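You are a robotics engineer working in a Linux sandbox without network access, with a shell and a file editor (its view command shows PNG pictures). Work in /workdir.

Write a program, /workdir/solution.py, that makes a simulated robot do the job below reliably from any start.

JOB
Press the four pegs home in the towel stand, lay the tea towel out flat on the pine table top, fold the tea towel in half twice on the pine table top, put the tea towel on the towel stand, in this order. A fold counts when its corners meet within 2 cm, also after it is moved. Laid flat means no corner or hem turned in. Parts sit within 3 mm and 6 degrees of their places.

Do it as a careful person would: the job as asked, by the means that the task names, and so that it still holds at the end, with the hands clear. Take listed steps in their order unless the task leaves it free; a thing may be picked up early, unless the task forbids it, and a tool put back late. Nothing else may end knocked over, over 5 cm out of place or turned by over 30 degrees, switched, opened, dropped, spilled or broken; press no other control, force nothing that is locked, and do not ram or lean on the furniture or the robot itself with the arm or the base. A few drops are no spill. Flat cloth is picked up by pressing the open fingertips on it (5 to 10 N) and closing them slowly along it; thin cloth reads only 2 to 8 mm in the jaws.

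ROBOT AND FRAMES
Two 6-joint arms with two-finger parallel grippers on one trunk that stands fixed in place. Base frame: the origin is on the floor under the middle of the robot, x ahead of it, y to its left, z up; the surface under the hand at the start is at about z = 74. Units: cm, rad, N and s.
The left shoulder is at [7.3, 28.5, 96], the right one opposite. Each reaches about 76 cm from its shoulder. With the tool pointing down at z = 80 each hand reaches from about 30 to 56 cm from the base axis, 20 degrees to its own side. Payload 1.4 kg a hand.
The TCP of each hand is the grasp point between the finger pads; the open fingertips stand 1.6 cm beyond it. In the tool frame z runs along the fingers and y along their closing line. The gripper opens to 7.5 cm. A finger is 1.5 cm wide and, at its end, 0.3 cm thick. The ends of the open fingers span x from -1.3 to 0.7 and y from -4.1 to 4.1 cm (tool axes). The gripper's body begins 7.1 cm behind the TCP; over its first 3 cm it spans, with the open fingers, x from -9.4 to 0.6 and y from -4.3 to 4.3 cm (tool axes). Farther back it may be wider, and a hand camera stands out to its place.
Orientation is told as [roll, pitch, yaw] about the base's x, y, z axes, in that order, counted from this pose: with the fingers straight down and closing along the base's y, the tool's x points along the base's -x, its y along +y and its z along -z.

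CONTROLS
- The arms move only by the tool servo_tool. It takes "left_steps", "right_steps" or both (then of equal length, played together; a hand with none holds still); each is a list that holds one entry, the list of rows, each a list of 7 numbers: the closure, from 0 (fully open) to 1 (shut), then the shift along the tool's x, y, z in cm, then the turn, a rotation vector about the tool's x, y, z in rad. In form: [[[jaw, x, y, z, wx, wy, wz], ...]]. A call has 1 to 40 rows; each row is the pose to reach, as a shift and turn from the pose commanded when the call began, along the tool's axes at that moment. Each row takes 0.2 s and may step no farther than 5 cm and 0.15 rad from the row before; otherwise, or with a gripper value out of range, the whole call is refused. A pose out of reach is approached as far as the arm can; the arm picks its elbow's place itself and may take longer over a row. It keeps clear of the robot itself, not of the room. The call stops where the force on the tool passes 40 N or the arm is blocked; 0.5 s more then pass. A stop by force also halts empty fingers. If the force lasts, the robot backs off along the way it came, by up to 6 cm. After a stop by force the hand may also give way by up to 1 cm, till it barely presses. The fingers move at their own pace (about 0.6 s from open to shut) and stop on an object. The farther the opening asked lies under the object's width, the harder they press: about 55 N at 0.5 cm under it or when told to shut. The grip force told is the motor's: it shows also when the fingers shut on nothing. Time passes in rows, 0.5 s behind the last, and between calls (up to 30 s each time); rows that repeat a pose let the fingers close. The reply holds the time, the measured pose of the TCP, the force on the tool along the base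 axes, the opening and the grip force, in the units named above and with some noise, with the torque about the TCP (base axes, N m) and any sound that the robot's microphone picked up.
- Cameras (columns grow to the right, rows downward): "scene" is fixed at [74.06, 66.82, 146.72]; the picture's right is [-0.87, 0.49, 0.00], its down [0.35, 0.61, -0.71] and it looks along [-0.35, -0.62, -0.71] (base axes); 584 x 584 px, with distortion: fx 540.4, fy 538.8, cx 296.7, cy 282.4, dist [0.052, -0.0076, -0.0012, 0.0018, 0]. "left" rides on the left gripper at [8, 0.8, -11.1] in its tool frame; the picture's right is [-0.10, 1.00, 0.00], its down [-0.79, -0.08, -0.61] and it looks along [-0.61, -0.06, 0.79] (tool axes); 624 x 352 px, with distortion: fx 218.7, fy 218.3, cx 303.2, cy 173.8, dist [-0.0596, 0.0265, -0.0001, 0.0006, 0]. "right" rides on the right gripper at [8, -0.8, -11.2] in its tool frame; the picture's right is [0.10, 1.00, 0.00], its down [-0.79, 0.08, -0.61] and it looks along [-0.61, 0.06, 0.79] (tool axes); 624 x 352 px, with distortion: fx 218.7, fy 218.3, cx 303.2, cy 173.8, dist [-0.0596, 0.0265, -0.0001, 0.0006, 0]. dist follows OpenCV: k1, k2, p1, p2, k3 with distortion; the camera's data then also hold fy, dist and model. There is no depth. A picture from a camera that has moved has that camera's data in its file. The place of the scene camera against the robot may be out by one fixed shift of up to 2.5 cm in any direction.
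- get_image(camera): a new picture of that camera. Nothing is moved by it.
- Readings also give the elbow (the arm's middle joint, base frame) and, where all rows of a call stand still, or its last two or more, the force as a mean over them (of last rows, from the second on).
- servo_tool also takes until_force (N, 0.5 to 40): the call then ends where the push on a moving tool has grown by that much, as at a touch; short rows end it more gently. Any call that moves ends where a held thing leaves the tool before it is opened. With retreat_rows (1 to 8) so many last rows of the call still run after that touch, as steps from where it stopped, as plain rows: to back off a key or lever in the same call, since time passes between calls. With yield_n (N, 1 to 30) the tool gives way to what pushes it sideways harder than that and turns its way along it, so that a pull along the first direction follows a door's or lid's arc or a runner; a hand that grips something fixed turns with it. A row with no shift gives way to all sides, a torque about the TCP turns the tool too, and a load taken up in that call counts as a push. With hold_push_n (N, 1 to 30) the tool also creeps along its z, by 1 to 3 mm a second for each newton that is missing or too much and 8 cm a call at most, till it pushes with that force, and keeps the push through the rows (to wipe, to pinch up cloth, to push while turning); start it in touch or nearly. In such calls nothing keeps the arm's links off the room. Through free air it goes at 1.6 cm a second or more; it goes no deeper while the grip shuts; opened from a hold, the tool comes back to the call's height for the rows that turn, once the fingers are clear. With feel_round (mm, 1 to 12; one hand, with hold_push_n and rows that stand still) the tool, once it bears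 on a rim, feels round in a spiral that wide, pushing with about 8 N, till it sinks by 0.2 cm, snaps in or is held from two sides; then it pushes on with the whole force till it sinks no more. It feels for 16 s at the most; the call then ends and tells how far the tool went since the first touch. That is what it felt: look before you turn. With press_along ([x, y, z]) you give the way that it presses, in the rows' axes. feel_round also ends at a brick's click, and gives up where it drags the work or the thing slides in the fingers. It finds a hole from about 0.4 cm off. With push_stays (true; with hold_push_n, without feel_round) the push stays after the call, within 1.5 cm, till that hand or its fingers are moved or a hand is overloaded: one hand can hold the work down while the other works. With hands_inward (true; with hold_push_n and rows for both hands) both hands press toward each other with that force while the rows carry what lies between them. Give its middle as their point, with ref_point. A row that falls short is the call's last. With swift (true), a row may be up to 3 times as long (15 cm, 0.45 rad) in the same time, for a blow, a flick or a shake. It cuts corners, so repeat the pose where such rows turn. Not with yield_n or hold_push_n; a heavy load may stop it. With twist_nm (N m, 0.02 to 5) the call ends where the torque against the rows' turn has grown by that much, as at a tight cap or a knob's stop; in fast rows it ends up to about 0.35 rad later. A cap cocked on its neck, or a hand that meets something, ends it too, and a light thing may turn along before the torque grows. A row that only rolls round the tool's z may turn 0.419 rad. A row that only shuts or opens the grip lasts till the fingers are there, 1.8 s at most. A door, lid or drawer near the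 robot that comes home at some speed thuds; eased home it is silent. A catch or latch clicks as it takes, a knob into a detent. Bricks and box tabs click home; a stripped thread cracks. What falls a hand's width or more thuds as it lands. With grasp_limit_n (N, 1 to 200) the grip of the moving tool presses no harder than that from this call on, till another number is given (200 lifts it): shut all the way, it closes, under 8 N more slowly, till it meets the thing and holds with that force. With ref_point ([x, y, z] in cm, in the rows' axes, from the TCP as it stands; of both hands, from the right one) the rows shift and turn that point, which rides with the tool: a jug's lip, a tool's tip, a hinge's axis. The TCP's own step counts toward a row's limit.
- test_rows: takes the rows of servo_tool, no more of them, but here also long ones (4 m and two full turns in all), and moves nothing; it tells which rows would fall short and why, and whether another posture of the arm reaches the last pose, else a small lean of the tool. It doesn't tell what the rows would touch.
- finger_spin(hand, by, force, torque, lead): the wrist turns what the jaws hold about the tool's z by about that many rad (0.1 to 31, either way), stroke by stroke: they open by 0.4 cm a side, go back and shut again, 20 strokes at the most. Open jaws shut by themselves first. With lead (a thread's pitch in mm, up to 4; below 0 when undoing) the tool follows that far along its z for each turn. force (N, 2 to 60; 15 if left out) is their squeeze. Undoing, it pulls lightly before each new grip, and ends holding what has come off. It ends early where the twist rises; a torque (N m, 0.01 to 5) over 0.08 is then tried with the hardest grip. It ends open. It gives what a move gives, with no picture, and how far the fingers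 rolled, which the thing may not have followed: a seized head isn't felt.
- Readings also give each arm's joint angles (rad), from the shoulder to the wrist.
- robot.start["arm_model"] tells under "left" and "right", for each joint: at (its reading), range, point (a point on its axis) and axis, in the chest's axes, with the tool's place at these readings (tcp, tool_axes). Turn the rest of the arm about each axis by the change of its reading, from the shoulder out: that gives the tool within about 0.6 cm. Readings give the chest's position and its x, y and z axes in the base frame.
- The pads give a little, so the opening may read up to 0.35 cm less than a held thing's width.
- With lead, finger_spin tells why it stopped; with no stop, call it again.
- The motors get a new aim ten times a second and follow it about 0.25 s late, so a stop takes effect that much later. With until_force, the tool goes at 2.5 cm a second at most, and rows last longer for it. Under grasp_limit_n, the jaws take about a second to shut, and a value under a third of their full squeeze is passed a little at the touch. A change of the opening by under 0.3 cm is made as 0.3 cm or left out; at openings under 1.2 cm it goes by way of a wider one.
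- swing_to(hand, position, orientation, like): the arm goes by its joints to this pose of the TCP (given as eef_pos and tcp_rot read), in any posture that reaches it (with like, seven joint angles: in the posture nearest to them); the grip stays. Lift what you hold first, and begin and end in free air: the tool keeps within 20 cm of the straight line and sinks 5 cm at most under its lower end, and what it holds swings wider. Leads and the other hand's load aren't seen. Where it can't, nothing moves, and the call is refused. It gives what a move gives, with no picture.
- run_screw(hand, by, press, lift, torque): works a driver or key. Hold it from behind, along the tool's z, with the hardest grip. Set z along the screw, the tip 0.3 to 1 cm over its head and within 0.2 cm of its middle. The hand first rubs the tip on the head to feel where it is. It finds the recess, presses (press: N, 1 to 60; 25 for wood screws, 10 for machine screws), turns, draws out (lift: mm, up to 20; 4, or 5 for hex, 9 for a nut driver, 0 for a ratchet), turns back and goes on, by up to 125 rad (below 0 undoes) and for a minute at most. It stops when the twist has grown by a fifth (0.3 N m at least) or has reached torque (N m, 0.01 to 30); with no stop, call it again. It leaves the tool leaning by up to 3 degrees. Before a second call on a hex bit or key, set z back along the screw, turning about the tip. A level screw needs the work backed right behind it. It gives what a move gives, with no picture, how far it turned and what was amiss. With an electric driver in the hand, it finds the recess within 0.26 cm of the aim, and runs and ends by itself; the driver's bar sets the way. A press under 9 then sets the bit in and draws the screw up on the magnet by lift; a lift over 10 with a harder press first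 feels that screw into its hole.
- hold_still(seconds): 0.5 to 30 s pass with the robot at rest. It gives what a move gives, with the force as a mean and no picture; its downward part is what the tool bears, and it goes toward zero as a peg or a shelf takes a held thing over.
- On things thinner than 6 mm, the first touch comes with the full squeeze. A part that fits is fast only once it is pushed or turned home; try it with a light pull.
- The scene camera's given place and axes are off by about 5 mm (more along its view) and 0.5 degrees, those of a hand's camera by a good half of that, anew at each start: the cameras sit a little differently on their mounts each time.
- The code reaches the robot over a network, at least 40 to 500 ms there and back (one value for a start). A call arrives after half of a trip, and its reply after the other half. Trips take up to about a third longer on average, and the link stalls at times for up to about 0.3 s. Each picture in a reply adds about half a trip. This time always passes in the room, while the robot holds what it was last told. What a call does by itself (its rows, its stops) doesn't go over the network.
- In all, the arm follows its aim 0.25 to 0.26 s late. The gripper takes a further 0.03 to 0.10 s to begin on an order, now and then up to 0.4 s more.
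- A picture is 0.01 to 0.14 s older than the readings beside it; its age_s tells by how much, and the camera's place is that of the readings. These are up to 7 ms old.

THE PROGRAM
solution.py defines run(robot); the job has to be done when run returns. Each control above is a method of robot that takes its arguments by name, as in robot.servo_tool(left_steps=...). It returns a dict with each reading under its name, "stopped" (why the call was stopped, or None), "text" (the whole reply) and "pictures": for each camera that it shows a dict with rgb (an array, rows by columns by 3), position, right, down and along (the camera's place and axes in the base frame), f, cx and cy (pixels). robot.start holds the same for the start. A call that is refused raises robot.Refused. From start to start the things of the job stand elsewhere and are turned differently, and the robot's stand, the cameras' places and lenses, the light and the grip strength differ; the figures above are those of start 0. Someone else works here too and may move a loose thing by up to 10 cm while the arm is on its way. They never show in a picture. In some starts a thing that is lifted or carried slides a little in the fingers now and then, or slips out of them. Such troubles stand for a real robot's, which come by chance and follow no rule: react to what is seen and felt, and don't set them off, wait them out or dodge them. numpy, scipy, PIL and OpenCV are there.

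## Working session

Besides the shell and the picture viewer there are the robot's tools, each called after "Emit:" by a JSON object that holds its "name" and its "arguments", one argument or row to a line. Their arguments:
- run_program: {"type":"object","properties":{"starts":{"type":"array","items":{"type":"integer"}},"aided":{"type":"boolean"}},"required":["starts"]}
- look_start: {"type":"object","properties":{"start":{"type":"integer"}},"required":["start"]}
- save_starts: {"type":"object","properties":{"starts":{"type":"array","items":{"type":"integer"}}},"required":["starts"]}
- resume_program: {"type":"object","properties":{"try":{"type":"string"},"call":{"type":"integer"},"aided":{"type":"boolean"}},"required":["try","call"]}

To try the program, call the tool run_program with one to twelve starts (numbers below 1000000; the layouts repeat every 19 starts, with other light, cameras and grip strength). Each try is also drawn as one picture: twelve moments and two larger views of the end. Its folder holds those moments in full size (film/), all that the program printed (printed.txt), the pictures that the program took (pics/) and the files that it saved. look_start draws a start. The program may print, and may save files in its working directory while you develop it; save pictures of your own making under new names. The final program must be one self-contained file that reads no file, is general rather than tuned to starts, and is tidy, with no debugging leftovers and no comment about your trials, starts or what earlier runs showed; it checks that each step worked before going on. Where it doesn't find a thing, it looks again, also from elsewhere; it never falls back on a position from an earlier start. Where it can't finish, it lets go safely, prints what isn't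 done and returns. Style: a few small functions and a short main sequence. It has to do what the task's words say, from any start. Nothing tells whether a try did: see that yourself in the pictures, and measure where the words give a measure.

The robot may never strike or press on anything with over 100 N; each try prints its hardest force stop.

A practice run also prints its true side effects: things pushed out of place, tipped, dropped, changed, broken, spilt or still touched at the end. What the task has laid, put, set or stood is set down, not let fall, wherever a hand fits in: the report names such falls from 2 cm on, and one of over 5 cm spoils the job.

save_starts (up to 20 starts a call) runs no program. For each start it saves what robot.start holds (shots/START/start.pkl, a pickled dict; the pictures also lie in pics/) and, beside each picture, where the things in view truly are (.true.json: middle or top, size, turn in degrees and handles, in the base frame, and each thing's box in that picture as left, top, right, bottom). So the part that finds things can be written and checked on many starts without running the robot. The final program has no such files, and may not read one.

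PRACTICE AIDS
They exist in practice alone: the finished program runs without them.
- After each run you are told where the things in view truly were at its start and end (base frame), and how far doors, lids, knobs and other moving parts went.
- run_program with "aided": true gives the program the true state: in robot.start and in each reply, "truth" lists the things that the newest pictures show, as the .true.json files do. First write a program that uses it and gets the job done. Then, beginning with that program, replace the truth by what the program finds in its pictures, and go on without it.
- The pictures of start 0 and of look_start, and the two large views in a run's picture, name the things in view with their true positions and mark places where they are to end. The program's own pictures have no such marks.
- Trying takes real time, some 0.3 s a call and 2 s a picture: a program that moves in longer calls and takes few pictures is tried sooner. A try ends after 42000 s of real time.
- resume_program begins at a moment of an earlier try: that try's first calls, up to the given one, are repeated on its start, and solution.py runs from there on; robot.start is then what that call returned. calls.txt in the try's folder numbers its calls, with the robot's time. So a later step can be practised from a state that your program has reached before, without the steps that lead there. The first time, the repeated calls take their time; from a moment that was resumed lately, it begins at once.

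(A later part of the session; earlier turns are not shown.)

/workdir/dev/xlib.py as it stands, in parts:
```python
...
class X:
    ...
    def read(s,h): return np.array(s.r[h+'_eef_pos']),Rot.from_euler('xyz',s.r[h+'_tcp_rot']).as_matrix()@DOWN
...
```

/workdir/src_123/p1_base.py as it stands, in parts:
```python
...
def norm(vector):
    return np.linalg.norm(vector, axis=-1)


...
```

```bash
cd /workdir; cat src/p5_arm.py src/p6_cell.py; cat dev/c.sh dev/final.py build.sh
```

```text
# ---------------------------------------------------------------- the arms

FULL_STRETCH = 51.45  # from shoulder to wrist
STIFFNESS = 1900.0, 7800.0, 7800.0  # of wrist, elbow and shoulder, in N cm per rad
GEAR_PLAY = 0.6  # sideways, at the fingertips


class Arm:
    """One arm. A pose is a pair of the TCP's place and the tool's axes, corrected for the wrist's measured twist."""

    def __init__(self, robot, side):
        self.robot, self.side, self.state = robot, side, robot.start
        self.root = at(robot.start["arm_model"][side]["point"][0], robot.start["chest position"][2])
        self.twist, self.jaw = np.zeros(3), float(self.width() < 7)
        self.command, self.adrift, self.sounds = self.reading(), False, ""
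        self.view = None  # the hand camera's last picture
        self.peg = None  # the held peg's foot in the tool's axes, and the tool's axes that stand it upright
        self.pressed = None  # the pose in which the fingertips press on the cloth

    def width(self):
        return self.state[self.side + "_gripper_width"]

    def reading(self):
        turn = Rotation.from_euler("xyz", self.state[self.side + "_tcp_rot"]).as_matrix() @ DOWN
        return np.array(self.state[self.side + "_eef_pos"], float), turn

    def joints(self, point, turn):
        """For a pose: the places of shoulder, wrist and hub, and the axes of the two joints between the last two."""
        hub = point - 16.55 * turn[:, 2] - 4.4 * turn[:, 0]
        out = unit(at(hub - self.root, 0))
        across = np.cross(UP, out)
        down = unit(turn[:, 2] - across * (turn[:, 2] @ across))
        return self.root + 2 * out, hub - 7.4 * down, hub, across, np.cross(across, down)

    def spare_reach(self, point, turn):
        shoulder, wrist = self.joints(*self.as_read(point, turn))[:2]
        return FULL_STRETCH - norm(wrist - shoulder)

    def reaches(self, point, turn, margin=1.5):
        """Whether the pose leaves this margin of reach and keeps the wrist's joints within their ranges."""
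        point, turn = self.as_read(point, turn)
        shoulder, wrist, hub, across, back = self.joints(point, turn)
        span, out = min(norm(wrist - shoulder), 51.5), np.cross(across, UP)
        forearm = np.arctan2((wrist - shoulder)[2], (wrist - shoulder) @ out) - np.arccos((span - 62 / span) / 50.4)
        pitch = np.arctan2((hub - wrist) @ out, (wrist - hub)[2])
        return span < FULL_STRETCH - margin and forearm - pitch < 0.17 and back @ turn[:, 0] > np.cos(2.0)

    def error(self, point, turn, twist):
        """What takes a pose as read to the true one if the wrist's joints are off by twist.

        The readings are right in place, though not in angle, for fingers that point straight down ahead."""
        def bend(point, turn):
            _, wrist, hub, across, back = self.joints(point, turn)
            return motion(wrist, twist[1] * across) @ motion(hub, twist[0] * back + twist[2] * turn[:, 2])

        ahead, error = self.root + [35, 0, -15], bend(point, turn)
        error[:3, 3] += ahead - moved(bend(ahead, DOWN), ahead, DOWN)[0]
        return error

    def as_true(self, point, turn):
        return moved(self.error(point, turn, self.twist), point, turn)

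    def as_read(self, point, turn):
        pose = point, turn
        for _ in range(2):
            pose = moved(np.linalg.inv(self.error(*pose, self.twist)), point, turn)
        return pose

    def pose(self):
        return self.as_true(*self.reading())

    def tip(self):
        point, turn = self.pose()
        return point + FINGER * turn[:, 2]

    def goal(self):
        return self.as_true(*self.command)

    def outward(self, point, tilt):
        """The pose at point whose fingers lean away from the shoulder by tilt."""
        facing = heading(np.asarray(point) - self.root)
        return np.array(point, float), lean(facing, tilt) @ hand(facing)

    def least_tilt(self, point, least):
        return next((tilt for tilt in range(least, 60, 2)
                     if self.reaches(*self.outward(point, tilt), np.interp(tilt, [30, 40], [2.6, 1.5]))), 60)

    def placed(self, tip, turn, towards=None, margins=(2.5, 1.0)):
        """The pose with the fingertips at tip, turned so but leaning as much as the reach asks for."""
        towards = heading(tip - self.root) if towards is None else towards
        for margin, tilt in itertools.product(margins, sorted(range(-30, 70, 2), key=abs)):
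            if self.reaches(*tip_at(tip, lean(towards, tilt) @ turn), margin):
                return tip_at(tip, lean(towards, tilt) @ turn)
        return tip_at(tip, turn)

    def can_take(self, *poses):
        """Whether the arm gets through these poses without meeting the robot."""
        rows = copy.copy(self).rows(poses, [])
        return "would fall short" not in self.robot.test_rows(**{self.side + "_steps": rows})["text"]

    def pressing(self, point, turn, force):
        """The pose to command so that the soft joints press straight down with force at this pose."""
        shoulder, wrist = self.joints(point, turn)[:2]
        pose = point, turn
        for pivot, stiffness in zip((wrist, self.state[self.side + "_elbow"], shoulder), STIFFNESS):
            pose = moved(motion(pivot, np.cross(point - pivot, -force * UP) / stiffness), *pose)
        return pose

    def rows(self, poses, jaws):
        """The servo rows for these poses, the last of which becomes the commanded one."""
        (origin, axes), rows = self.command, []
        for k, pose in enumerate(poses):
            point, turn = self.command = self.as_read(*pose)
            self.jaw = jaws[k] if k < len(jaws) else self.jaw
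            rows.append([self.jaw, *(axes.T @ (point - origin)), *rotvec(axes.T @ turn)])
        return [rows]

    def move(self, *poses, **options):
        move({self: poses}, **options)

    def grip(self, jaw):
        self.move(self.goal(), jaw=jaw)

    def shift(self, vector, **options):
        point, turn = self.goal()
        self.move((point + vector, turn), **options)

    def anchor(self):
        """In free air: makes the commanded pose known again after a call that was cut short."""
        if self.adrift:
            point, turn = self.command
            with contextlib.suppress(self.robot.Refused):
                self.state = self.robot.swing_to(
                    hand=self.side, position=list(point), like=self.state[self.side + "_joint angles"],
                    orientation=list(Rotation.from_matrix(turn @ DOWN).as_euler("xyz")))
                self.adrift = False

    def make_way(self):
        """Goes out to its side, so that the other arm can work in the middle."""
        self.move(self.outward(at([32, 1.3 * self.root[1]], 96), 5))
        self.anchor()

    def look(self):
        """A picture from the hand at rest, with the gripper hidden in it."""
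        self.state = self.robot.hold_still(seconds=0.5)
        view = View(self.robot.get_image(camera=self.side)["pictures"][self.side])
        point, turn = self.reading()
        parts = [itertools.product((-9, -0.2), (-5.3, 5.3), (-7, -10))]
        for side in (-1, 1):
            inner = side * self.width() / 2
            parts.append([*itertools.product((-1.3, 0.8), (inner, inner + side * 0.4), [1.8]),
                          *itertools.product((-4, 0.8), (inner, inner + side * 2.6), [-6]),
                          *itertools.product((-9, 0.5), (inner - side * 2, inner + side * 2.6), [-7.5])])
        for part in parts:
            view.hide(point + np.array(list(part)) @ turn.T)
        self.view = view.corrected(self.error(point, turn, self.twist))
        return self.view


def play(paths, jaws=None, **options):
    """Runs one row for each pose of each arm's path, with the jaws listed for it. Gives the rows left, and why."""
    count = max(map(len, paths.values()))
    for first in range(0, count, 40):
        steps = {arm.side + "_steps": arm.rows(path[first:first + 40], (jaws or {}).get(arm, [])[first:])
                 for arm, path in paths.items()}
        reply = next(iter(paths)).robot.servo_tool(**steps, **options)
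        for arm in paths:
            arm.state = reply
            arm.sounds += reply.get("heard") or ""
        why = reply["stopped"] or " ".join(f"{key}: {reply[key]}" for key in reply if "out of reach" in key)
        if why:
            row = re.search(r"row (\d+)", why)
            done = first + int(row[1] if row else 1)
            for arm, path in paths.items():
                short = re.search(arm.side + r" hand out of reach.*?short by ([\d.]+)", why)
                cut_short = reply["stopped"] or short and float(short[1]) > 0.3
                arm.command, arm.adrift = arm.reading() if cut_short else arm.as_read(*path[:done][-1]), True
            return max(count - done, 1), why
    return 0, None


def move(stations, jaw=None, step=4.0, rest=1, patience=3):
    """Takes the arms together through their lists of poses, in straight lines; goes on after a harmless stop."""
    paths = {arm: [arm.goal()] for arm in stations}
    for poses in zip(*stations.values()):
        legs = [(path[-1], pose) for path, pose in zip(paths.values(), poses)]
        count = 1 + int(max(max(norm(b[0] - a[0]) / step, norm(rotvec(a[1].T @ b[1])) / 0.13) for a, b in legs))
        for path, leg in zip(paths.values(), legs):
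            path += [between(*leg, (i + 1) / count) for i in range(count)]
    left, why = play({arm: path[1:] + path[-1:] * rest for arm, path in paths.items()},
                     None if jaw is None else {arm: [jaw] for arm in paths})
    if why and max(norm(arm.goal()[0] - path[-1][0]) for arm, path in paths.items()) + 2 * ("reach" not in why) > 1:
        patience -= 1 if "reach" in why or "left the tool" in why else 2
        if patience < 0:
            raise Trouble(f"a move was cut short ({why})")
        move({arm: path[-max(left - rest, 1):] for arm, path in paths.items()}, None, step + 0.1, rest, patience)


def together(*stations, **options):
    """Moves the arms through stations that each give a pose for every arm."""
    move({arm: [station[arm] for station in stations] for arm in stations[0]}, **options)


def settle(tips, axes=(1, 1, 1), steps=4):
    """Pushes the commands on until the fingertips, which the joints' friction holds back, are at their places."""
    for _ in range(steps):
        misses = {arm: (tip - arm.tip()) * axes for arm, tip in tips.items()}
        poses = {arm: (arm.goal()[0] + miss * min(1, 0.8 / norm(miss)), arm.goal()[1])
                 for arm, miss in misses.items() if norm(miss) > 0.25}
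        poses = {arm: pose for arm, pose in poses.items() if arm.spare_reach(*pose) > 0.4}
        if poses:
            together(poses)


# ---------------------------------------------------------------- the workplace

class Cell:
    """Both arms, the scene camera and what has been seen of the workplace."""

    def __init__(self, robot):
        self.robot, self.left, self.right = robot, Arm(robot, "left"), Arm(robot, "right")
        self.scene_error = np.eye(4), np.zeros(3)
        self.stand = None  # its x, y and heading
        self.spot = None  # the place on the table's near edge where the towel's corners are gripped
        self.side_edge = None  # a point of the table's right edge, and the heading from there into the table
        self.open_corner = None  # where the folded towel's corners meet, and the heading from there into the cloth

    def scene(self):
        return View(self.robot.get_image(camera="scene")["pictures"]["scene"]).corrected(*self.scene_error)

    def park(self, *arms, jaw=None):
        move({arm: [arm.outward(at([29, 0.85 * arm.root[1]], 99), 10)] for arm in arms}, jaw)
        for arm in arms:
            arm.anchor()

    def stand_views(self):
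        yield self.scene()
        for place, tilt in (([30, 26, 104], 20), ([36, 42, 106], 25), ([38, 14, 102], 20)):
            self.left.move(self.left.outward(place, tilt))
            yield self.left.look()

    def locate_stand(self):
        for view in self.stand_views():
            self.stand = find_stand(view)
            if self.stand is not None:
                return self.stand
        raise Trouble("the stand is not to be seen")


def sight_holes(view, tilt):
    """The middles of the stand's holes as a view shows them."""
    board = fit_board(view, tilt)
    guesses = [] if board is None else on_board(board[None], square([0, 0, 0], HOLE_HALF, 0))[0]
    holes = [find_hole(view, guess, 1.6, least=0.25) for guess in guesses]
    return np.array([hole for hole in holes if hole is not None]).reshape(-1, 3)


def solve_mounts(stand, sightings):
    """Fits the stand, a twist for each of the three cameras and a shift for each picture to the holes seen."""
    def misses(values):
        holes = square(values[:3], HOLE_HALF, BOARD)
        twists, shifts = values[3:12].reshape(3, 3), values[12:].reshape(-1, 3)
        errors = [twists / [[0.008], [0.07], [0.07]]]
        for (camera, error, view, seen), shift in zip(sightings, shifts):
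            nearest = holes[norm(seen[:, None] - square(stand, HOLE_HALF, BOARD)).argmin(1)]
            errors += [(view.corrected(error(twists[camera]), shift).project(nearest) - view.project(seen)) / 0.5,
                       shift / (0.3 if camera else 1.5)]
        return np.concatenate([np.ravel(error) for error in errors])

    result = least_squares(misses, np.r_[stand, np.zeros(9 + 3 * len(sightings))], loss="soft_l1", x_scale="jac")
    log('shifts', result.x[15:])
    return result.x[:3], result.x[3:12].reshape(3, 3), result.x[12:15], result.cost


def calibrate(cell):
    """Measures from the stand's holes how the scene camera and the wrists truly sit."""
    left, right = cell.left, cell.right
    for veer in (0, -14, 14):
        cell.park(left, right, jaw=1.0)
        stand, sightings = cell.locate_stand(), []
        for arm, place, tilt in ((right, [35, stand[1] - 32, 100], 32), (right, [42, stand[1] - 29, 94], 42),
                                 (left, [30, stand[1] - 9, 101], 17), (left, [35, stand[1] + 10, 97], 20)):
            if arm is left:
                cell.park(right)
            facing = heading(at(stand, 0) - place) + veer
            arm.move((np.array(place), lean(facing, tilt) @ hand(facing)))
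            view = arm.look()
            sightings.append((1 + (arm is right), partial(arm.error, *arm.reading()), view, sight_holes(view, 8)))
        cell.park(left)
        view = cell.scene()
        sightings.insert(0, (0, partial(motion, view.eye), view, sight_holes(view, 0)))
        stand, twists, shift, cost = solve_mounts(stand, sightings)
        counts = [len(sighting[3]) for sighting in sightings]
        log("calibration", stand, np.degrees(twists), shift, cost, counts, truth('towel stand')[:1] and truth('towel stand')[0]['centre'])
        if cost < 45 and min(sum(counts[1:3]), sum(counts[3:])) >= 5:
            cell.stand, cell.scene_error = stand, (motion(view.eye, twists[0]), shift)
            left.twist, right.twist = twists[1:]
            return
    raise Trouble("the cameras could not be matched to the stand")
#!/bin/bash
# c.sh ["experiment body"]: build src + diagnostics (+ resume experiment)
cd /workdir
if [ -n "$1" ]; then sed -n '1,/^    return cell/p' dev/clib.py > dev/var.py; printf 'def experiment(robot):\n    %s\n' "$1" >> dev/var.py; ./build.sh dev/spy.py dev/var.py; else ./build.sh dev/spy.py; fi
import glob,re,ast,py_compile
s=''.join(open(f).read() for f in sorted(glob.glob('/workdir/src/p*.py')))
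s=''.join(l for l in s.splitlines(True) if not l.lstrip().startswith('log('))
open('/workdir/view/final.py','w').write(s); t=ast.parse(s)
for i,l in enumerate(s.splitlines(),1):
    if len(l)>120: print('long',i,len(l),l.strip()[:60])
names=[n.id for n in ast.walk(t) if isinstance(n,ast.Name) and isinstance(n.ctx,ast.Load)]+[n.attr for n in ast.walk(t) if isinstance(n,ast.Attribute) and isinstance(n.ctx,ast.Load)]
for n in ast.walk(t):
    if isinstance(n,ast.FunctionDef):
        if n.name not in names and n.name not in('run','__init__'): print('unused def',n.name)
        loads={m.id for m in ast.walk(n) if isinstance(m,ast.Name) and isinstance(m.ctx,ast.Load)}
        st={m.id for m in ast.walk(n) if isinstance(m,ast.Name) and isinstance(m.ctx,ast.Store)}|{a.arg for a in n.args.args}|{m.name for m in ast.walk(n) if isinstance(m,ast.ExceptHandler) and m.name}
        if st-loads-{'_','self'}: print('unused in',n.name,st-loads-{'_','self'})
        if n.end_lineno-n.lineno>=24: print('big',n.name,n.end_lineno-n.lineno+1)
for n in t.body:
    if isinstance(n,ast.Assign):
        for m in ast.walk(n):
            if isinstance(m,ast.Name) and isinstance(m.ctx,ast.Store) and m.id not in names: print('unused const',m.id)
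print(len(s.splitlines()),'lines',[w for w in ('log(','note(','truth','pegs_near','open(') if w in s])
#!/bin/bash
cd /workdir; cat src/p*.py dev/debug.py "$@" > solution.py; python3 -m py_compile solution.py; date
```

```bash
cd /workdir; cat dev/dc.py; echo ------; cat dev/spy.py; echo -----; cat dev/cr3.py; echo ----; python3 dev/cr3.py 124; python3 dev/ad.py 124
```

```text
# dc.py K RUN_startS...: the corner K (3 = D) from the flat picture to fold 1
exec(open('/workdir/dev/dv.py').read())
T=[]; k=int(sys.argv[1])
for r in sys.argv[2:]:
    D=[json.loads(l) for l in open(f'/workdir/runs/{r}/data.jsonl')]; K=lambda k:[d for d in D if d['kind']==k]
    f1=K('fold1')[0]; fl=K('flat')[-1]; cs=[d for d in K('corner') if d['n']<f1['n']][-2:]
    sl=[d['n'] for d in K('slide') if fl['n']<d['n']<f1['n'] and norm(np.array(d['asked'][0]))>5]
    fa=[d['n']-1 for d in K('face') if fl['n']<d['n']<f1['n']][-1:]
    for n in ([fl['n']]+sl+fa)[-5:]+[cs[0 if k==3 else 1]['n']]:
        v=saved(r,n); c=np.array([t for t in v.truth if t['name']=='tea towel'][0]['own_corners']); uv=v.project(c[k:k+1])
        T.append(tile2(v,[uv],r[9:]+' %d z%.1f'%(n,c[k,2]-74),200,(*uv[0],45)))
show(T,6)
------


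# ---- cloth diagnostics
import json
OUT = open('data.jsonl', 'w')
def rec(kind, **k):
    print(json.dumps(dict(kind=kind, n=DBG['n'], c=DBG['calls']) | {a: (np.round(b, 2).tolist() if isinstance(b, (np.ndarray, float, list)) else b) for a, b in k.items()}), file=OUT, flush=True)
def towel():
    T = truth('tea towel'); return T[0] if T else None
def rel(c, o, t): return (np.array(c) - o) @ np.array([way(t), way(t + 90), UP]).T
def spread(c): return norm(c[:, None] - c).max()
def peek():
    DBG['cell'].scene(); T = towel()
    if T is None: DBG['cell'].left.look(); T = towel()
    return T
def wrap(name, after):
    f = globals()[name]
    def g(*a, **k):
        r = f(*a, **k)
        try: after(r, *a, **k)
        except Exception: log('spy failed', name, traceback.format_exc().splitlines()[-1])
        return r
    globals()[name] = g
_init = Cell.__init__
def _keep(self, robot): _init(self, robot); DBG['cell'] = self
Cell.__init__ = _keep
def _corner(r, view, guess, inward, spread=4):
    T = towel(); c = np.array(T['own_corners']); near = [i for i in range(4) if norm(c[i] - guess) < 8]; P = c[near] if near else np.array(T['corners'])[[norm(np.array(T['corners']) - guess).argmin()]]
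    rec('corner', which=''.join('ABCD'[i] for i in near) or 'K', inward=round(float(inward)), found=None if r is None else r[:2], true=rel(P, at(guess if r is None else r, 74), inward))
wrap('find_corner', _corner)
def _held(kind, arms):
    T = peek(); c = np.array(T['own_corners'])
    for a in arms:
        a.look(); q = (c - a.tip()) @ a.pose()[1]; rec(kind, side=a.side, w=a.width(), jaws=q[norm(q) < 7], **DBG['before'])
wrap('pinch', lambda r, arm, *a: _held('pinch', [arm]))
_scoop = scoop
def scoop(arm, lip, overhang, inward, side):
    c = np.array((towel() or peek())['own_corners']); q = rel(c, lip, inward)
    try:
        r = _scoop(arm, lip, overhang, inward, side)
    finally:
        DBG['before'] = dict(at=q[norm(q) < 6], lean=round(float(np.degrees(np.arccos(-arm.goal()[1][2, 2]))))); _held('face', [arm])
    rec('reach', r=rel(r, lip, inward)[:2]); return r
_pat = iron_corner
def iron_corner(arm, corner, inward, facing):
    c0 = np.array(peek()['own_corners']); _pat(arm, corner, inward, facing); arm.look(); T = towel() or peek(); c = np.array(T['own_corners'])
    if T['lies_open'] > 0.8: rec('iron0', z0=float(c0[0, 2] - 74), z=c[:, 2] - 74)
    elif norm(c[0] - c[1]) > 15: rec('iron1', AD=rel(c[0], c[3], inward + 45), BC=rel(c[1], c[2], inward + 45), top=T['top_z'] - 74, rimz=np.array(T['corners'])[:, 2] - 74)
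    else: rec('iron2', at=rel(c, c[2], inward), w0=float(spread(c0)), w1=float(spread(c)), top=T['top_z'] - 74)
def _laid(r, cell, tips, course, *a):
    T = peek(); c = np.array(T['own_corners'])
    if norm(c[0] - c[1]) > 15: rec('fold1', AD=rel(c[0], c[3], course), BC=rel(c[1], c[2], course), D=c[3] - [0, 0, 74], course=float(course))
    else: rec('fold2', miss=rel(c, c[1:3].mean(0), course), worst=float(spread(c)), S=c[1:3].mean(0) - [0, 0, 74], course=float(course), rim=np.array(T['corners'])[:, :2])
wrap('lay_onto', _laid)
def _flat(r, corners, area, slack):
    T = peek(); c = np.array(T['own_corners']); rec('flat', ok=bool(r), seen=norm(corners - np.roll(corners, -1, 0)), area=area / 1360, open=T['lies_open'], top=T['top_z'] - 74, sides=norm(c - np.roll(c, -1, 0)), z=c[:, 2] - 74)
wrap('lies_flat', _flat)
wrap('find_tray', lambda r, view: rec('tray', off=None if r is None else r.mean(0) - truth('peg tray')[0]['centre']))
def _end(r, cell, *a):
    T = peek(); c = np.array(T['own_corners']); rec('end', miss=rel(c, c.mean(0), cell.stand[2]), worst=float(spread(c)), centre=np.array(T['centre']) - at(cell.stand, BOARD), open=T['lies_open'])
wrap('put_on_stand', _end)
_close = close_slowly
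def close_slowly(arm, pose):
    arm.look(); T = towel() or peek(); c = np.array(T['own_corners']); R = arm.pose()[1]; q = rel(c, arm.tip(), heading(-R[:, 0]))
    DBG['before'] = dict(at=q[norm(q) < 5], roll=round(float(np.degrees(np.arcsin(R[2, 1]))), 1), tilt=round(float(np.degrees(np.arcsin(R[2, 0])))), open=arm.width())
    _close(arm, pose)
_let = let_go
def let_go(*arms):
    for a in arms:
        a.look(); T = towel() or peek(); c = np.array(T['own_corners']); R = a.pose()[1]; t = heading(R[:, 2]); near = [i for i in range(4) if norm(c[i] - a.tip()) < 6]
        rec('release', side=a.side, which=''.join('ABCD'[i] for i in near), jaws=((c - a.tip()) @ R)[near], at=rel(c[near], at(a.tip(), 74), t), h=float(a.tip()[2] - 74), miss=rel(a.tip(), DBG.get('tips', {}).get(a, a.tip()), t), t=round(float(t)), lean=round(float(np.degrees(np.arccos(-R[2, 2])))))
    _let(*arms); c2 = np.array(peek()['own_corners']); rec('flop', moved=c2 - c)
_draw = draw
def draw(vectors, *a):
    c0 = np.array(peek()['own_corners']); _draw(vectors, *a); c = np.array(peek()['own_corners']); t = truth('peg tray')
    rec('slide', asked=[v[:2].tolist() for v in vectors.values()], went=c - c0, tray=t and t[0]['centre'][:2])
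_settle = settle
def settle(tips, *a, **k): DBG['tips'] = tips; _settle(tips, *a, **k)
def _ironed(r, *a):
    T = peek(); c = np.array(T['own_corners']); t = DBG['cell'].open_corner[1] + 45; rec('iron1', AD=rel(c[0], c[3], t), BC=rel(c[1], c[2], t), top=T['top_z'] - 74)
wrap('fold_once', _ironed)
-----
exec(open('/workdir/dev/dv.py').read())
def TT(r,n):
    T=[t for t in saved(r,n).truth or [] if t['name']=='tea towel']; return T[0] if T else None
X=[]
print('     look: Lb  Ax  Az  Ay  Bx Bz | rel: Lb Ax Az Dmove| f1 Lb AD | pressed Lb AD sum | f2')
for run in sys.argv[1:]:
  for f in sorted(glob.glob(f'/workdir/runs/{run}_start*/data.jsonl')):
    D=[json.loads(l) for l in open(f)]; r=f.split('/')[-2]; K=lambda k:[d for d in D if d['kind']==k]
    if not K('fold2'): continue
    f1=K('fold1')[0]; t=f1['course']; M=np.array([way(t),way(t+90),UP]).T
    cs=[d for d in K('corner') if d['n']<f1['n']][-2:]; rel=[d for d in K('release') if d['side']=='left' and d['n']<f1['n']][-1]
    F=[d for d in K('face') if d['n']>f1['n']][0]; f2=np.array(K('fold2')[0]['miss'])
    def st(n,z):
        v=saved(r,n); c=np.array(TT(r,n)['own_corners'])
        rim=np.array(TT(r,n)['corners']); k=rim[(rim@way(t+45)).argmax()]
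        return (k-c[3])@way(t),(c[0]-c[3])@M,(c[1]-c[2])@M,c
    a=st(cs[0]['n'],1.0); b=st(rel['n'],0.7)
    T=TT(r,[d for d in K('corner') if d['n']<F['n']][-1]['n']); c=np.array(T['own_corners']); k=np.array(T['corners']); k=k[((k-c[3])@way(t+45)).argmax()]
    e=unit(at(k-c[3],0)); Lb=(k-c[3])@e; ad=(c[0]-c[3])@e
    row=[a[0],a[1][0],a[1][2],a[1][1],a[2][0],a[2][2],b[0],b[1][0],b[1][2],(b[3][3]-a[3][3])@way(t),(b[3][2]-a[3][2])@way(t),f1['AD'][0],Lb,ad,2*Lb-ad,(f2[0]-f2[3])[1]]
    print(r[9:],' '.join('%5.1f'%x+(' |' if i in(5,10,11,14) else '') for i,x in enumerate(row))); X.append(row)
X=np.array(X); print(X.mean(0)); print(X.std(0))
for j in (12,14,15): print(j,np.array([np.corrcoef(x,X[:,j])[0,1] for x in X.T]))
----
     look: Lb  Ax  Az  Ay  Bx Bz | rel: Lb Ax Az Dmove| f1 Lb AD | pressed Lb AD sum | f2
192  20.8  13.9  13.1  -1.2  10.9  13.2 |  18.4   2.6   3.1   0.8  -1.8 |   0.4 |  19.1  -0.2  38.3 |  -0.4
193  20.1  10.7  12.9  -0.9  10.3  13.9 |  18.3   1.3   3.1   1.5  -1.8 |  -1.0 |  18.4  -1.4  38.2 |  -1.8
194  19.6  12.7  13.7  -0.2  14.2  11.7 |  15.7   2.5   3.2   0.7  -2.7 |   0.2 |  18.0  -0.9  36.8 |  -1.0
195  20.1  11.6  13.5  -1.8  12.7  12.1 |  17.7   3.6   3.3   0.4  -3.4 |   0.7 |  18.9  -0.0  37.8 |  -0.5
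196  19.7  11.2  13.1   0.0   9.6  13.4 |  18.4   2.8   2.9   1.6  -1.3 |   0.1 |  18.6  -0.6  37.7 |  -1.5
197  19.0  11.7  13.6  -2.4   9.4  12.8 |  18.1   2.3   3.4   1.3  -3.5 |   0.0 |  19.1  -0.2  38.3 |  -0.8
198  20.1  13.2  13.4  -1.8  13.6  12.3 |  17.6   2.6   3.1   0.9  -4.4 |  -0.4 |  18.4  -0.6  37.3 |  -0.7
199  20.0  12.4  13.3  -1.3  12.9  12.8 |  17.5   3.1   2.9   0.9  -3.5 |   0.7 |  19.3   0.1  38.5 |  -0.2
200  20.4  13.0  14.0  -1.5  11.6  13.4 |  18.4   2.9   3.7   0.8  -1.0 |  -0.9 |  18.7  -0.9  38.3 |  -1.4
201  19.2  11.7  13.2  -1.9  10.2  12.7 |  18.4   2.3   2.9   0.9  -1.7 |   0.4 |  19.3  -0.1  38.7 |  -0.2
202  20.1  12.2  13.2  -1.0   9.7  12.9 |  18.3   2.9   2.7   0.9  -1.5 |  -0.0 |  18.8  -0.5  38.0 |  -1.0
203  18.2   9.8  13.5  -0.7  14.5  12.5 |  15.3   1.4   3.3   0.4  -2.0 |  -0.3 |  17.1  -1.2  35.5 |  -1.0
[19.77 12.   13.38 -1.23 11.63 12.81 17.67  2.53  3.13  0.92 -2.38 -0.01 18.63 -0.54 37.79 -0.87]
[0.68 1.08 0.29 0.7  1.79 0.59 1.03 0.64 0.26 0.35 1.03 0.55 0.59 0.46 0.87 0.49]
12 [ 0.5   0.46 -0.2  -0.53 -0.59  0.24  0.8   0.53 -0.24  0.32 -0.1   0.44  1.    0.79  0.94  0.48]
14 [ 0.59  0.42 -0.24 -0.46 -0.69  0.47  0.89  0.37 -0.16  0.48  0.07  0.15  0.94  0.54  1.    0.21]
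15 [ 0.03  0.4   0.05 -0.5   0.22 -0.51 -0.03  0.42 -0.21 -0.49 -0.47  0.78  0.48  0.82  0.21  1.  ]
D-A (fold2 along, left): after fold1 | before scoop | in jaws(-z,x) | at release | after | ironed | stack jaws | end      C-B: fold1 | f2 | ironed | end    AD-BC: f2 | ironed | end
192 -0.2  0.0 | -0.1  0.3 |  0.4  0.6 |  0.3  0.5 | -0.1  0.4 | -0.2  0.4 |  0.1  0.5 |  0.0  0.3   # -0.1 -0.8 | -0.6 -0.1 | -0.6 -0.1 | -0.4  0.2   #  0.7 -0.2 |  0.6 -0.1 |  0.6  0.2 |
193 -0.5  1.5 |  0.4  0.7 |  1.9  1.7 |  2.0 -0.7 | -0.0  1.8 | -0.1  1.7 |  0.4  2.0 | -0.2  1.8   # -0.3 -0.3 | -0.1  0.6 | -0.1  0.7 | -0.2  0.7   # -0.6  0.2 | -0.7  0.2 | -0.7  0.3 |
194  1.5  0.1 |  1.5  0.3 |  1.8  0.5 |  1.8  0.5 |  0.9  1.0 |  1.3  1.0 |  1.5  1.1 |  0.9  1.4   #  0.5 -1.4 | -0.7 -1.0 | -0.7 -1.0 | -0.1 -1.1   #  0.8 -0.1 |  0.8 -0.3 |  1.1 -0.0 |
195  0.3 -0.2 |  0.1  0.0 |  0.8  0.2 |  0.8  0.2 |  0.1  0.5 |  0.2  0.5 |  0.3  0.7 |  0.0  0.7   #  0.9 -0.4 | -0.7  0.6 | -0.6  0.7 | -0.9  0.3   #  0.5  0.3 |  0.4  0.3 |  0.4  0.3 |
196  0.3  0.2 |  0.3  0.5 |  0.8  0.7 |  0.8  0.7 | -0.1  1.5 |  0.0  1.4 |  0.3  1.9 | -0.5  1.5   #  0.6 -0.2 | -0.6  0.3 | -0.6  0.3 | -0.5  0.2   # -0.2  0.9 | -0.2  1.0 | -0.4  0.8 |
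197 -0.4  0.2 | -0.2  0.3 |  0.2  0.4 |  0.2  0.5 | -0.6  0.8 | -0.5  0.7 | -0.4  0.8 | -0.8  0.5   # -0.4  0.9 | -0.0 -0.8 | -0.0 -0.8 | -0.0 -1.0   #  0.1 -0.1 |  0.1 -0.1 |  0.4 -0.1 |
198 -0.2  0.7 |  0.0  0.7 |  0.4  0.7 |  0.3  0.7 | -0.5  0.7 | -0.6  0.8 | -0.2  1.2 | -0.8  1.1   #  0.8 -7.0 | -0.2  0.6 | -0.2  0.6 | -0.6  0.3   #  0.3 -0.3 |  0.3 -0.4 |  0.2 -0.5 |
199  0.2 -0.3 |  0.1 -0.2 |  1.0 -0.1 |  0.9 -0.0 |  0.3  0.2 |  0.4  0.2 |  0.4  0.3 |  0.3  0.4   #  0.5 -0.9 | -0.9 -0.3 | -0.8 -0.3 | -0.6 -0.3   #  0.4 -0.2 |  0.4 -0.2 |  0.7 -0.1 |
200 -1.0  1.1 | -0.6  1.3 | -0.3  1.5 | -0.2  1.5 | -0.9  1.4 | -0.9  1.4 | -0.4  1.7 | -1.1  1.5   # -0.3 -0.2 |  0.1 -0.2 |  0.2 -0.1 |  0.0  0.1   # -0.0  0.3 | -0.0  0.3 | -0.0  0.4 |
201  0.2  0.1 |  0.2  0.0 |  0.8 -0.2 |  0.8 -0.1 |  0.1  0.2 |  0.2  0.1 |  0.4  0.3 | -0.0  0.5   #  0.6 -0.6 | -0.9  0.5 | -0.8  0.6 | -0.9  0.3   # -0.2  0.6 | -0.3  0.5 |  0.1  0.7 |
202 -0.2  0.3 |  0.0  0.5 |  0.9  0.7 |  0.8  0.7 | -0.3  1.0 | -0.2  1.0 | -0.0  1.0 | -0.4  0.9   #  0.2 -0.5 | -0.2  0.0 | -0.3  0.0 | -0.2  0.0   #  0.2 -0.1 |  0.2 -0.1 |  0.3 -0.0 |
203  1.2  0.7 |  2.0  0.6 |  2.7  0.5 |  2.7  0.5 |  0.4  1.0 |  1.2  0.9 |  1.8  1.8 |  0.8  1.7   #  0.4 -1.2 | -1.1 -0.3 | -1.1 -0.3 | -0.8 -0.3   #  0.8 -0.1 |  0.8 -0.4 |  0.9 -0.8 |
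```

```bash
cd /workdir; cat dev/dv.py; cat > dev/tk.py <<'EOF'
# tk.py RUN...: the landings of the lower half: seen hem length and true corners against seen ones
exec(open('/workdir/dev/dv.py').read())
for run in sys.argv[1:]:
  for f in sorted(glob.glob(f'/workdir/runs/{run}_start*/data.jsonl')):
    D=[json.loads(l) for l in open(f)]; r=f.split('/')[-2]; K=lambda k:[d for d in D if d['kind']==k]
    if not K('fold1'): continue
    f1=K('fold1')[0]; n0=[d['n'] for d in K('face') if d['n']<f1['n']][-1]
    cs=[d for d in K('corner') if n0<d['n']<f1['n']]; out=[]
    for a,b in zip(cs,cs[1:]):
        if a['inward']==25 and b['inward']==115 and a['found'] and b['found']:
            out.append('[%d D %s C %s L %.1f x%.1f y%.1f]'%(a['n'],np.round(a['true'][0],1),np.round(b['true'][0],1),norm(np.array(a['found'])-b['found']),*a['found']))
    print(r, len([c for c in cs if c['inward']==25]), ' '.join(out), 'END', K('end') and K('end')[0]['worst'])
EOF
python3 dev/tk.py 120 121 123 124
```

```text
import sys,glob,pickle,time
for f in sorted(glob.glob('/workdir/src/p*.py')): exec(compile(open(f).read(),f,'exec'))
np.set_printoptions(precision=2,suppress=True,linewidth=200)
def tile(view,outs,label='',size=200,pad=25):
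    uv=np.concatenate([view.project(o) for o in outs]); c=(uv.min(0)+uv.max(0))/2; r=max((uv.max(0)-uv.min(0)).max()/2+pad,20); k=size/(2*r)
    M=np.array([[k,0,size/2-k*c[0]],[0,k,size/2-k*c[1]]]); im=cv2.warpAffine(view.rgb.astype(np.uint8),M,(size,size),flags=cv2.INTER_CUBIC)
    for p in uv: cv2.circle(im,tuple(np.round((M@np.r_[p,1])*16).astype(int).tolist()),12,(0,255,0),-1,cv2.LINE_AA,4)
    cv2.putText(im,label,(3,13),0,0.42,(0,90,255),1,cv2.LINE_AA); return im
def show(T,n=6,name='a'):
    T=list(T)
    while len(T)%n: T.append(T[0]*0)
    cv2.imwrite(f'/workdir/view/{name}.png',np.vstack([np.hstack(T[i:i+n]) for i in range(0,len(T),n)])[...,::-1])
import json
def shot(s):
    d=pickle.load(open(f'/workdir/shots/{s}/start.pkl','rb')); t=json.load(open(f'/workdir/shots/{s}/pics/000_scene.true.json'))['things']; return d,t
LAST={}
def note(v,o,m,x): LAST.update(v=v,o=o,m=m,x=x)
def rundir(r): return sorted(glob.glob('/workdir/runs/'+r+'*'))[-1] if '_' not in r else '/workdir/runs/'+r
def saved(r,n):
    f=glob.glob(f'{rundir(r)}/v{n:03d}_*.pkl')[0]; v=View.__new__(View); v.__dict__.update(pickle.load(open(f,'rb'))); v.rgb=v.rgb.astype(np.float32); v.name=f.split('/')[-1][1:-4]; return v
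def tile2(v,uvs,label,size,box=None,pad=20):
    uv=np.concatenate(uvs) if uvs else np.zeros((0,2))
    if box is None: c=(uv.min(0)+uv.max(0))/2; r=max((uv.max(0)-uv.min(0)).max()/2+pad,20)
    else: c=np.array(box[:2]); r=box[2]
    k=size/(2*r); M=np.array([[k,0,size/2-k*c[0]],[0,k,size/2-k*c[1]]]); im=cv2.warpAffine(v.rgb.astype(np.uint8),M,(size,size),flags=cv2.INTER_CUBIC)
    for p in uv: cv2.circle(im,tuple(np.round((M@np.r_[p,1])*16).astype(int).tolist()),10,(0,255,0),-1,cv2.LINE_AA,4)
    cv2.putText(im,label,(3,13),0,0.42,(0,90,255),1,cv2.LINE_AA); return im
_fit = fit
def fit(view, outline, *a, **k):
    r = _fit(view, outline, *a, **k); note(view, outline(r[0][None])[0], r[1], r[0]); return r
def log(*a): pass
120_start156 2 [112 D [ 0.  -0.3  0.1] C [-0.5  0.4  0.1] L 34.1 x32.7 y-6.6] [114 D [ 0.  -0.3  0.1] C [-0.5  0.3  0.1] L 34.0 x29.8 y-9.5] END 1.49
120_start157 2 [129 D [1.6 1.4 0.1] C [2.1 1.1 0.1] L 34.4 x32.7 y-6.7] [131 D [0.  1.  0.1] C [-0.1  0.2  0.1] L 33.4 x29.5 y-7.6] END 1.39
120_start158 2 [112 D [-0.  -0.1  0.1] C [-0.4  0.5  0.1] L 34.0 x32.7 y-5.0] [114 D [0.  0.  0.1] C [-0.3  0.5  0.1] L 34.2 x29.6 y-8.5] END 1.63
120_start159 2 [111 D [0.  0.  0.1] C [0.  0.3 0.1] L 34.1 x32.5 y-6.9] [113 D [0.1 0.1 0.1] C [-0.1  0.2  0.1] L 34.0 x29.8 y-7.4] END 0.9
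120_start160 2 [112 D [0.  0.5 0.1] C [0.4 0.6 0.1] L 34.2 x32.5 y-9.1] [114 D [0.  0.6 0.1] C [0.4 0.5 0.1] L 34.1 x29.9 y-8.2] END 1.22
120_start161 1 [114 D [0.2 0.3 0.1] C [ 0.2 -0.   0.1] L 33.9 x30.8 y-6.8] END 2.35
120_start162 2 [109 D [-0.3  0.5  0.1] C [0.1 0.6 0.1] L 33.7 x32.6 y-6.7] [111 D [-0.2  0.6  0.1] C [0.  0.6 0.1] L 33.7 x29.4 y-7.7] END 0.64
120_start163 2 [113 D [0.2 0.2 0.1] C [-0.4  0.   0.1] L 33.8 x32.9 y-6.8] [115 D [0.5 0.3 0.1] C [-0.2  0.2  0.1] L 34.0 x29.3 y-8.4] END 1.51
120_start164 2 [123 D [-0.   0.2  0.1] C [0.  0.4 0.1] L 34.0 x34.0 y-6.0] [125 D [-0.   0.3  0.1] C [-0.   0.4  0.1] L 33.8 x30.8 y-7.7] END 1.7
120_start165 2 [123 D [-0.2  0.6  0.1] C [-0.5  0.6  0.1] L 33.6 x32.9 y-6.0] [125 D [-0.2  0.7  0.1] C [-0.6  0.7  0.1] L 33.3 x29.1 y-8.7] END 1.35
120_start166 2 [111 D [-0.3  0.4  0.1] C [-0.1  0.3  0.1] L 33.6 x33.1 y-5.7] [113 D [-0.3  0.4  0.1] C [-0.2  0.3  0.1] L 33.6 x29.9 y-8.7] END 0.97
120_start167 1 [113 D [0.  0.3 0.1] C [ 0.  -0.1  0.1] L 33.7 x29.8 y-7.5] END 0.82
121_start168 1 [110 D [0.4 0.2 0.1] C [ 0.1 -0.1  0.1] L 34.1 x30.6 y-6.8] END 3.15
121_start169 2 [104 D [0.2 0.7 0.1] C [-0.1  0.2  0.1] L 33.7 x33.1 y-7.6] [106 D [0.2 0.7 0.1] C [-0.1  0.2  0.1] L 33.6 x29.8 y-7.6] END 0.88
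121_start170 1 [106 D [0.7 0.5 0.1] C [0.1 0.  0.1] L 34.0 x30.3 y-8.7] END 1.37
121_start171 2 [111 D [0.4 0.5 0.1] C [-0.2  0.4  0.1] L 34.0 x31.5 y-9.7] [113 D [0.3 0.6 0.1] C [-0.3  0.4  0.1] L 33.8 x30.1 y-10.1] END 0.88
121_start172 1 [108 D [0.1 0.3 0.1] C [-0.1  0.   0.1] L 33.8 x31.0 y-6.8] END 1.84
121_start173 2 [109 D [-0.2  0.4  0.1] C [-0.4  0.2  0.1] L 33.4 x31.3 y-6.4] [111 D [-0.   0.3  0.1] C [-0.6  0.2  0.1] L 33.4 x29.4 y-7.7] END 1.03
121_start174 2 [106 D [0.3 0.4 0.1] C [-0.2  0.1  0.1] L 33.9 x31.2 y-7.8] [108 D [0.4 0.2 0.1] C [-0.3  0.1  0.1] L 33.7 x29.2 y-7.6] END 1.24
121_start175 1 [104 D [ 0.8 -0.2  0.1] C [-0.8 -0.1  0.1] L 34.0 x30.5 y-8.4] END 2.14
121_start176 2 [106 D [0.8 1.4 1.5] C [-0.5  0.2  0.1] L 32.9 x32.9 y-7.9] [108 D [0.8 1.4 1.5] C [-0.4  0.2  0.1] L 32.8 x30.1 y-7.6] END 1.51
121_start177 2 [107 D [0.1 0.4 0.1] C [-0.4  0.4  0.1] L 33.6 x32.7 y-6.7] [109 D [0.2 0.4 0.1] C [-0.4  0.3  0.1] L 33.7 x29.4 y-8.0] END 0.99
121_start178 2 [107 D [-0.4  0.2  0.1] C [1.6 1.6 0.1] L 35.3 x33.5 y-4.9] [109 D [-0.4  0.2  0.1] C [-0.2  0.4  0.1] L 33.4 x30.2 y-8.5] END 1.1
121_start179 2 [110 D [-0.1  0.4  0.1] C [0.7 0.3 0.1] L 34.2 x32.5 y-8.4] [112 D [-0.1  0.4  0.1] C [0.7 0.2 0.1] L 34.3 x29.9 y-7.1] END 1.64
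123_start180 2 [111 D [0.3 0.8 0.1] C [-0.2 -0.3  0.1] L 33.3 x31.6 y-9.3] [113 D [0.4 0.8 0.1] C [-0.1 -0.2  0.1] L 33.3 x29.4 y-7.4] END 1.75
123_start181 2 [108 D [-0.2  0.6  0.1] C [0.2 0.5 0.1] L 33.9 x32.2 y-8.5] [110 D [-0.2  0.5  0.1] C [0.2 0.4 0.1] L 33.9 x30.3 y-8.1] END 0.71
123_start182 2 [109 D [0.1 0.4 0.7] C [-0.4  0.2  0.1] L 33.5 x32.6 y-7.6] [111 D [0.2 0.5 0.7] C [-0.3  0.3  0.1] L 33.6 x29.8 y-7.0] END 1.19
123_start183 2 [140 D [0.2 0.4 0.1] C [-0.1  0.   0.1] L 33.7 x33.3 y-6.9] [142 D [0.2 0.6 0.1] C [-0.   0.1  0.1] L 33.6 x29.5 y-7.9] END 1.94
123_start185 2 [114 D [0.1 0.3 0.1] C [0.2 0.6 0.1] L 34.1 x32.2 y-6.5] [116 D [0.1 0.3 0.1] C [0.1 0.4 0.1] L 34.1 x29.8 y-7.7] END 2.35
123_start186 1 [109 D [-0.   0.4  0.1] C [-0.2  0.2  0.1] L 33.7 x30.8 y-5.9] END 1.24
123_start187 2 [105 D [0.1 0.2 0.1] C [0.3 0.6 0.1] L 34.5 x32.6 y-6.8] [107 D [0.3 0.2 0.1] C [0.2 0.5 0.1] L 34.4 x29.2 y-7.7] END 1.5
123_start188 2 [102 D [0.1 0.5 0.1] C [-0.6  0.8  0.1] L 33.7 x32.9 y-7.5] [104 D [-0.   0.4  0.1] C [-0.7  0.7  0.1] L 33.7 x30.6 y-6.9] END 4.85
123_start189 2 [104 D [0.2 0.  0.1] C [-0.  -0.1  0.1] L 34.0 x32.4 y-6.6] [106 D [ 0.2 -0.   0.1] C [-0.  -0.2  0.1] L 34.0 x29.5 y-8.3] END 0.9
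123_start190 2 [110 D [0.1 0.6 0.1] C [-0.4  0.4  0.1] L 33.7 x32.1 y-9.4] [112 D [0.2 0.6 0.1] C [-0.4  0.4  0.1] L 33.6 x29.5 y-11.0] END 1.32
123_start191 2 [104 D [0.2 0.1 0.1] C [0.2 0.3 0.1] L 34.4 x34.1 y-8.6] [106 D [0.3 0.2 0.1] C [0.1 0.4 0.1] L 34.3 x29.1 y-7.9] END 1.39
124_start192 2 [107 D [-0.2  0.6  0.1] C [0.1 0.3 0.1] L 33.6 x32.2 y-9.6] [109 D [-0.1  0.7  0.1] C [-0.   0.3  0.1] L 33.6 x29.5 y-7.6] END 0.91
124_start193 2 [116 D [ 0.7 -0.1  0.1] C [0.3 0.4 0.1] L 35.1 x32.0 y-6.3] [118 D [ 0.7 -0.1  0.1] C [0.2 0.4 0.1] L 35.0 x29.7 y-7.1] END 1.92
124_start194 1 [117 D [ 1.6 -0.4  0.1] C [-0.3 -0.   0.1] L 33.5 x31.0 y-9.1] END 2.03
124_start195 1 [104 D [0.2 0.6 0.1] C [0.2 0.1 0.1] L 33.9 x30.4 y-6.1] END 1.02
124_start196 2 [110 D [-0.3  0.5  0.1] C [ 0.4 -0.1  0.1] L 33.6 x34.5 y-6.2] [112 D [-0.2  0.6  0.1] C [ 0.4 -0.1  0.1] L 33.5 x30.6 y-7.3] END 1.92
124_start197 1 [111 D [0.  0.2 0.1] C [2.2 0.1 0.1] L 34.8 x30.6 y-5.9] END 1.24
124_start198 1 [103 D [0.1 0.7 0.1] C [-0.4 -0.4  0.1] L 32.9 x31.0 y-8.9] END 1.53
124_start199 2 [111 D [2.3 1.1 0.1] C [-0.2 -0.   0.1] L 32.7 x32.0 y-7.4] [113 D [0.1 0.6 0. ] C [-0.1 -0.1  0.1] L 33.4 x28.6 y-7.0] END 1.14
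124_start200 2 [107 D [-0.4  0.1  0.1] C [0.1 0.4 0.1] L 34.1 x32.3 y-7.1] [109 D [-0.2  0.1  0.1] C [0.1 0.3 0.1] L 33.9 x29.6 y-8.5] END 1.82
124_start201 2 [141 D [0.2 0.1 0.1] C [0.2 0.5 0.3] L 34.4 x32.1 y-6.6] [143 D [0.4 0.2 0.1] C [0.2 0.4 0.3] L 34.4 x29.2 y-7.9] END 1.21
124_start202 2 [116 D [0.3 0.6 0.1] C [0.  0.4 0.1] L 34.1 x32.2 y-8.1] [118 D [0.3 0.7 0.1] C [0.1 0.4 0.1] L 34.0 x30.0 y-7.2] END 1.0
124_start203 4 [105 D [ 3.5 -0.6  0.1] C [0.1 0.3 0.1] L 33.7 x30.9 y-6.4] [107 D [ 4.5 -2.1  0.1] C [0.1 0.3 0.1] L 33.5 x30.6 y-5.0] [109 D [2.5 0.7 0.1] C [0.1 0.2 0.1] L 33.5 x28.2 y-9.6] [111 D [2.2 0.8 0.1] C [0.1 0.3 0.1] L 33.7 x29.0 y-6.7] END 2.15
```

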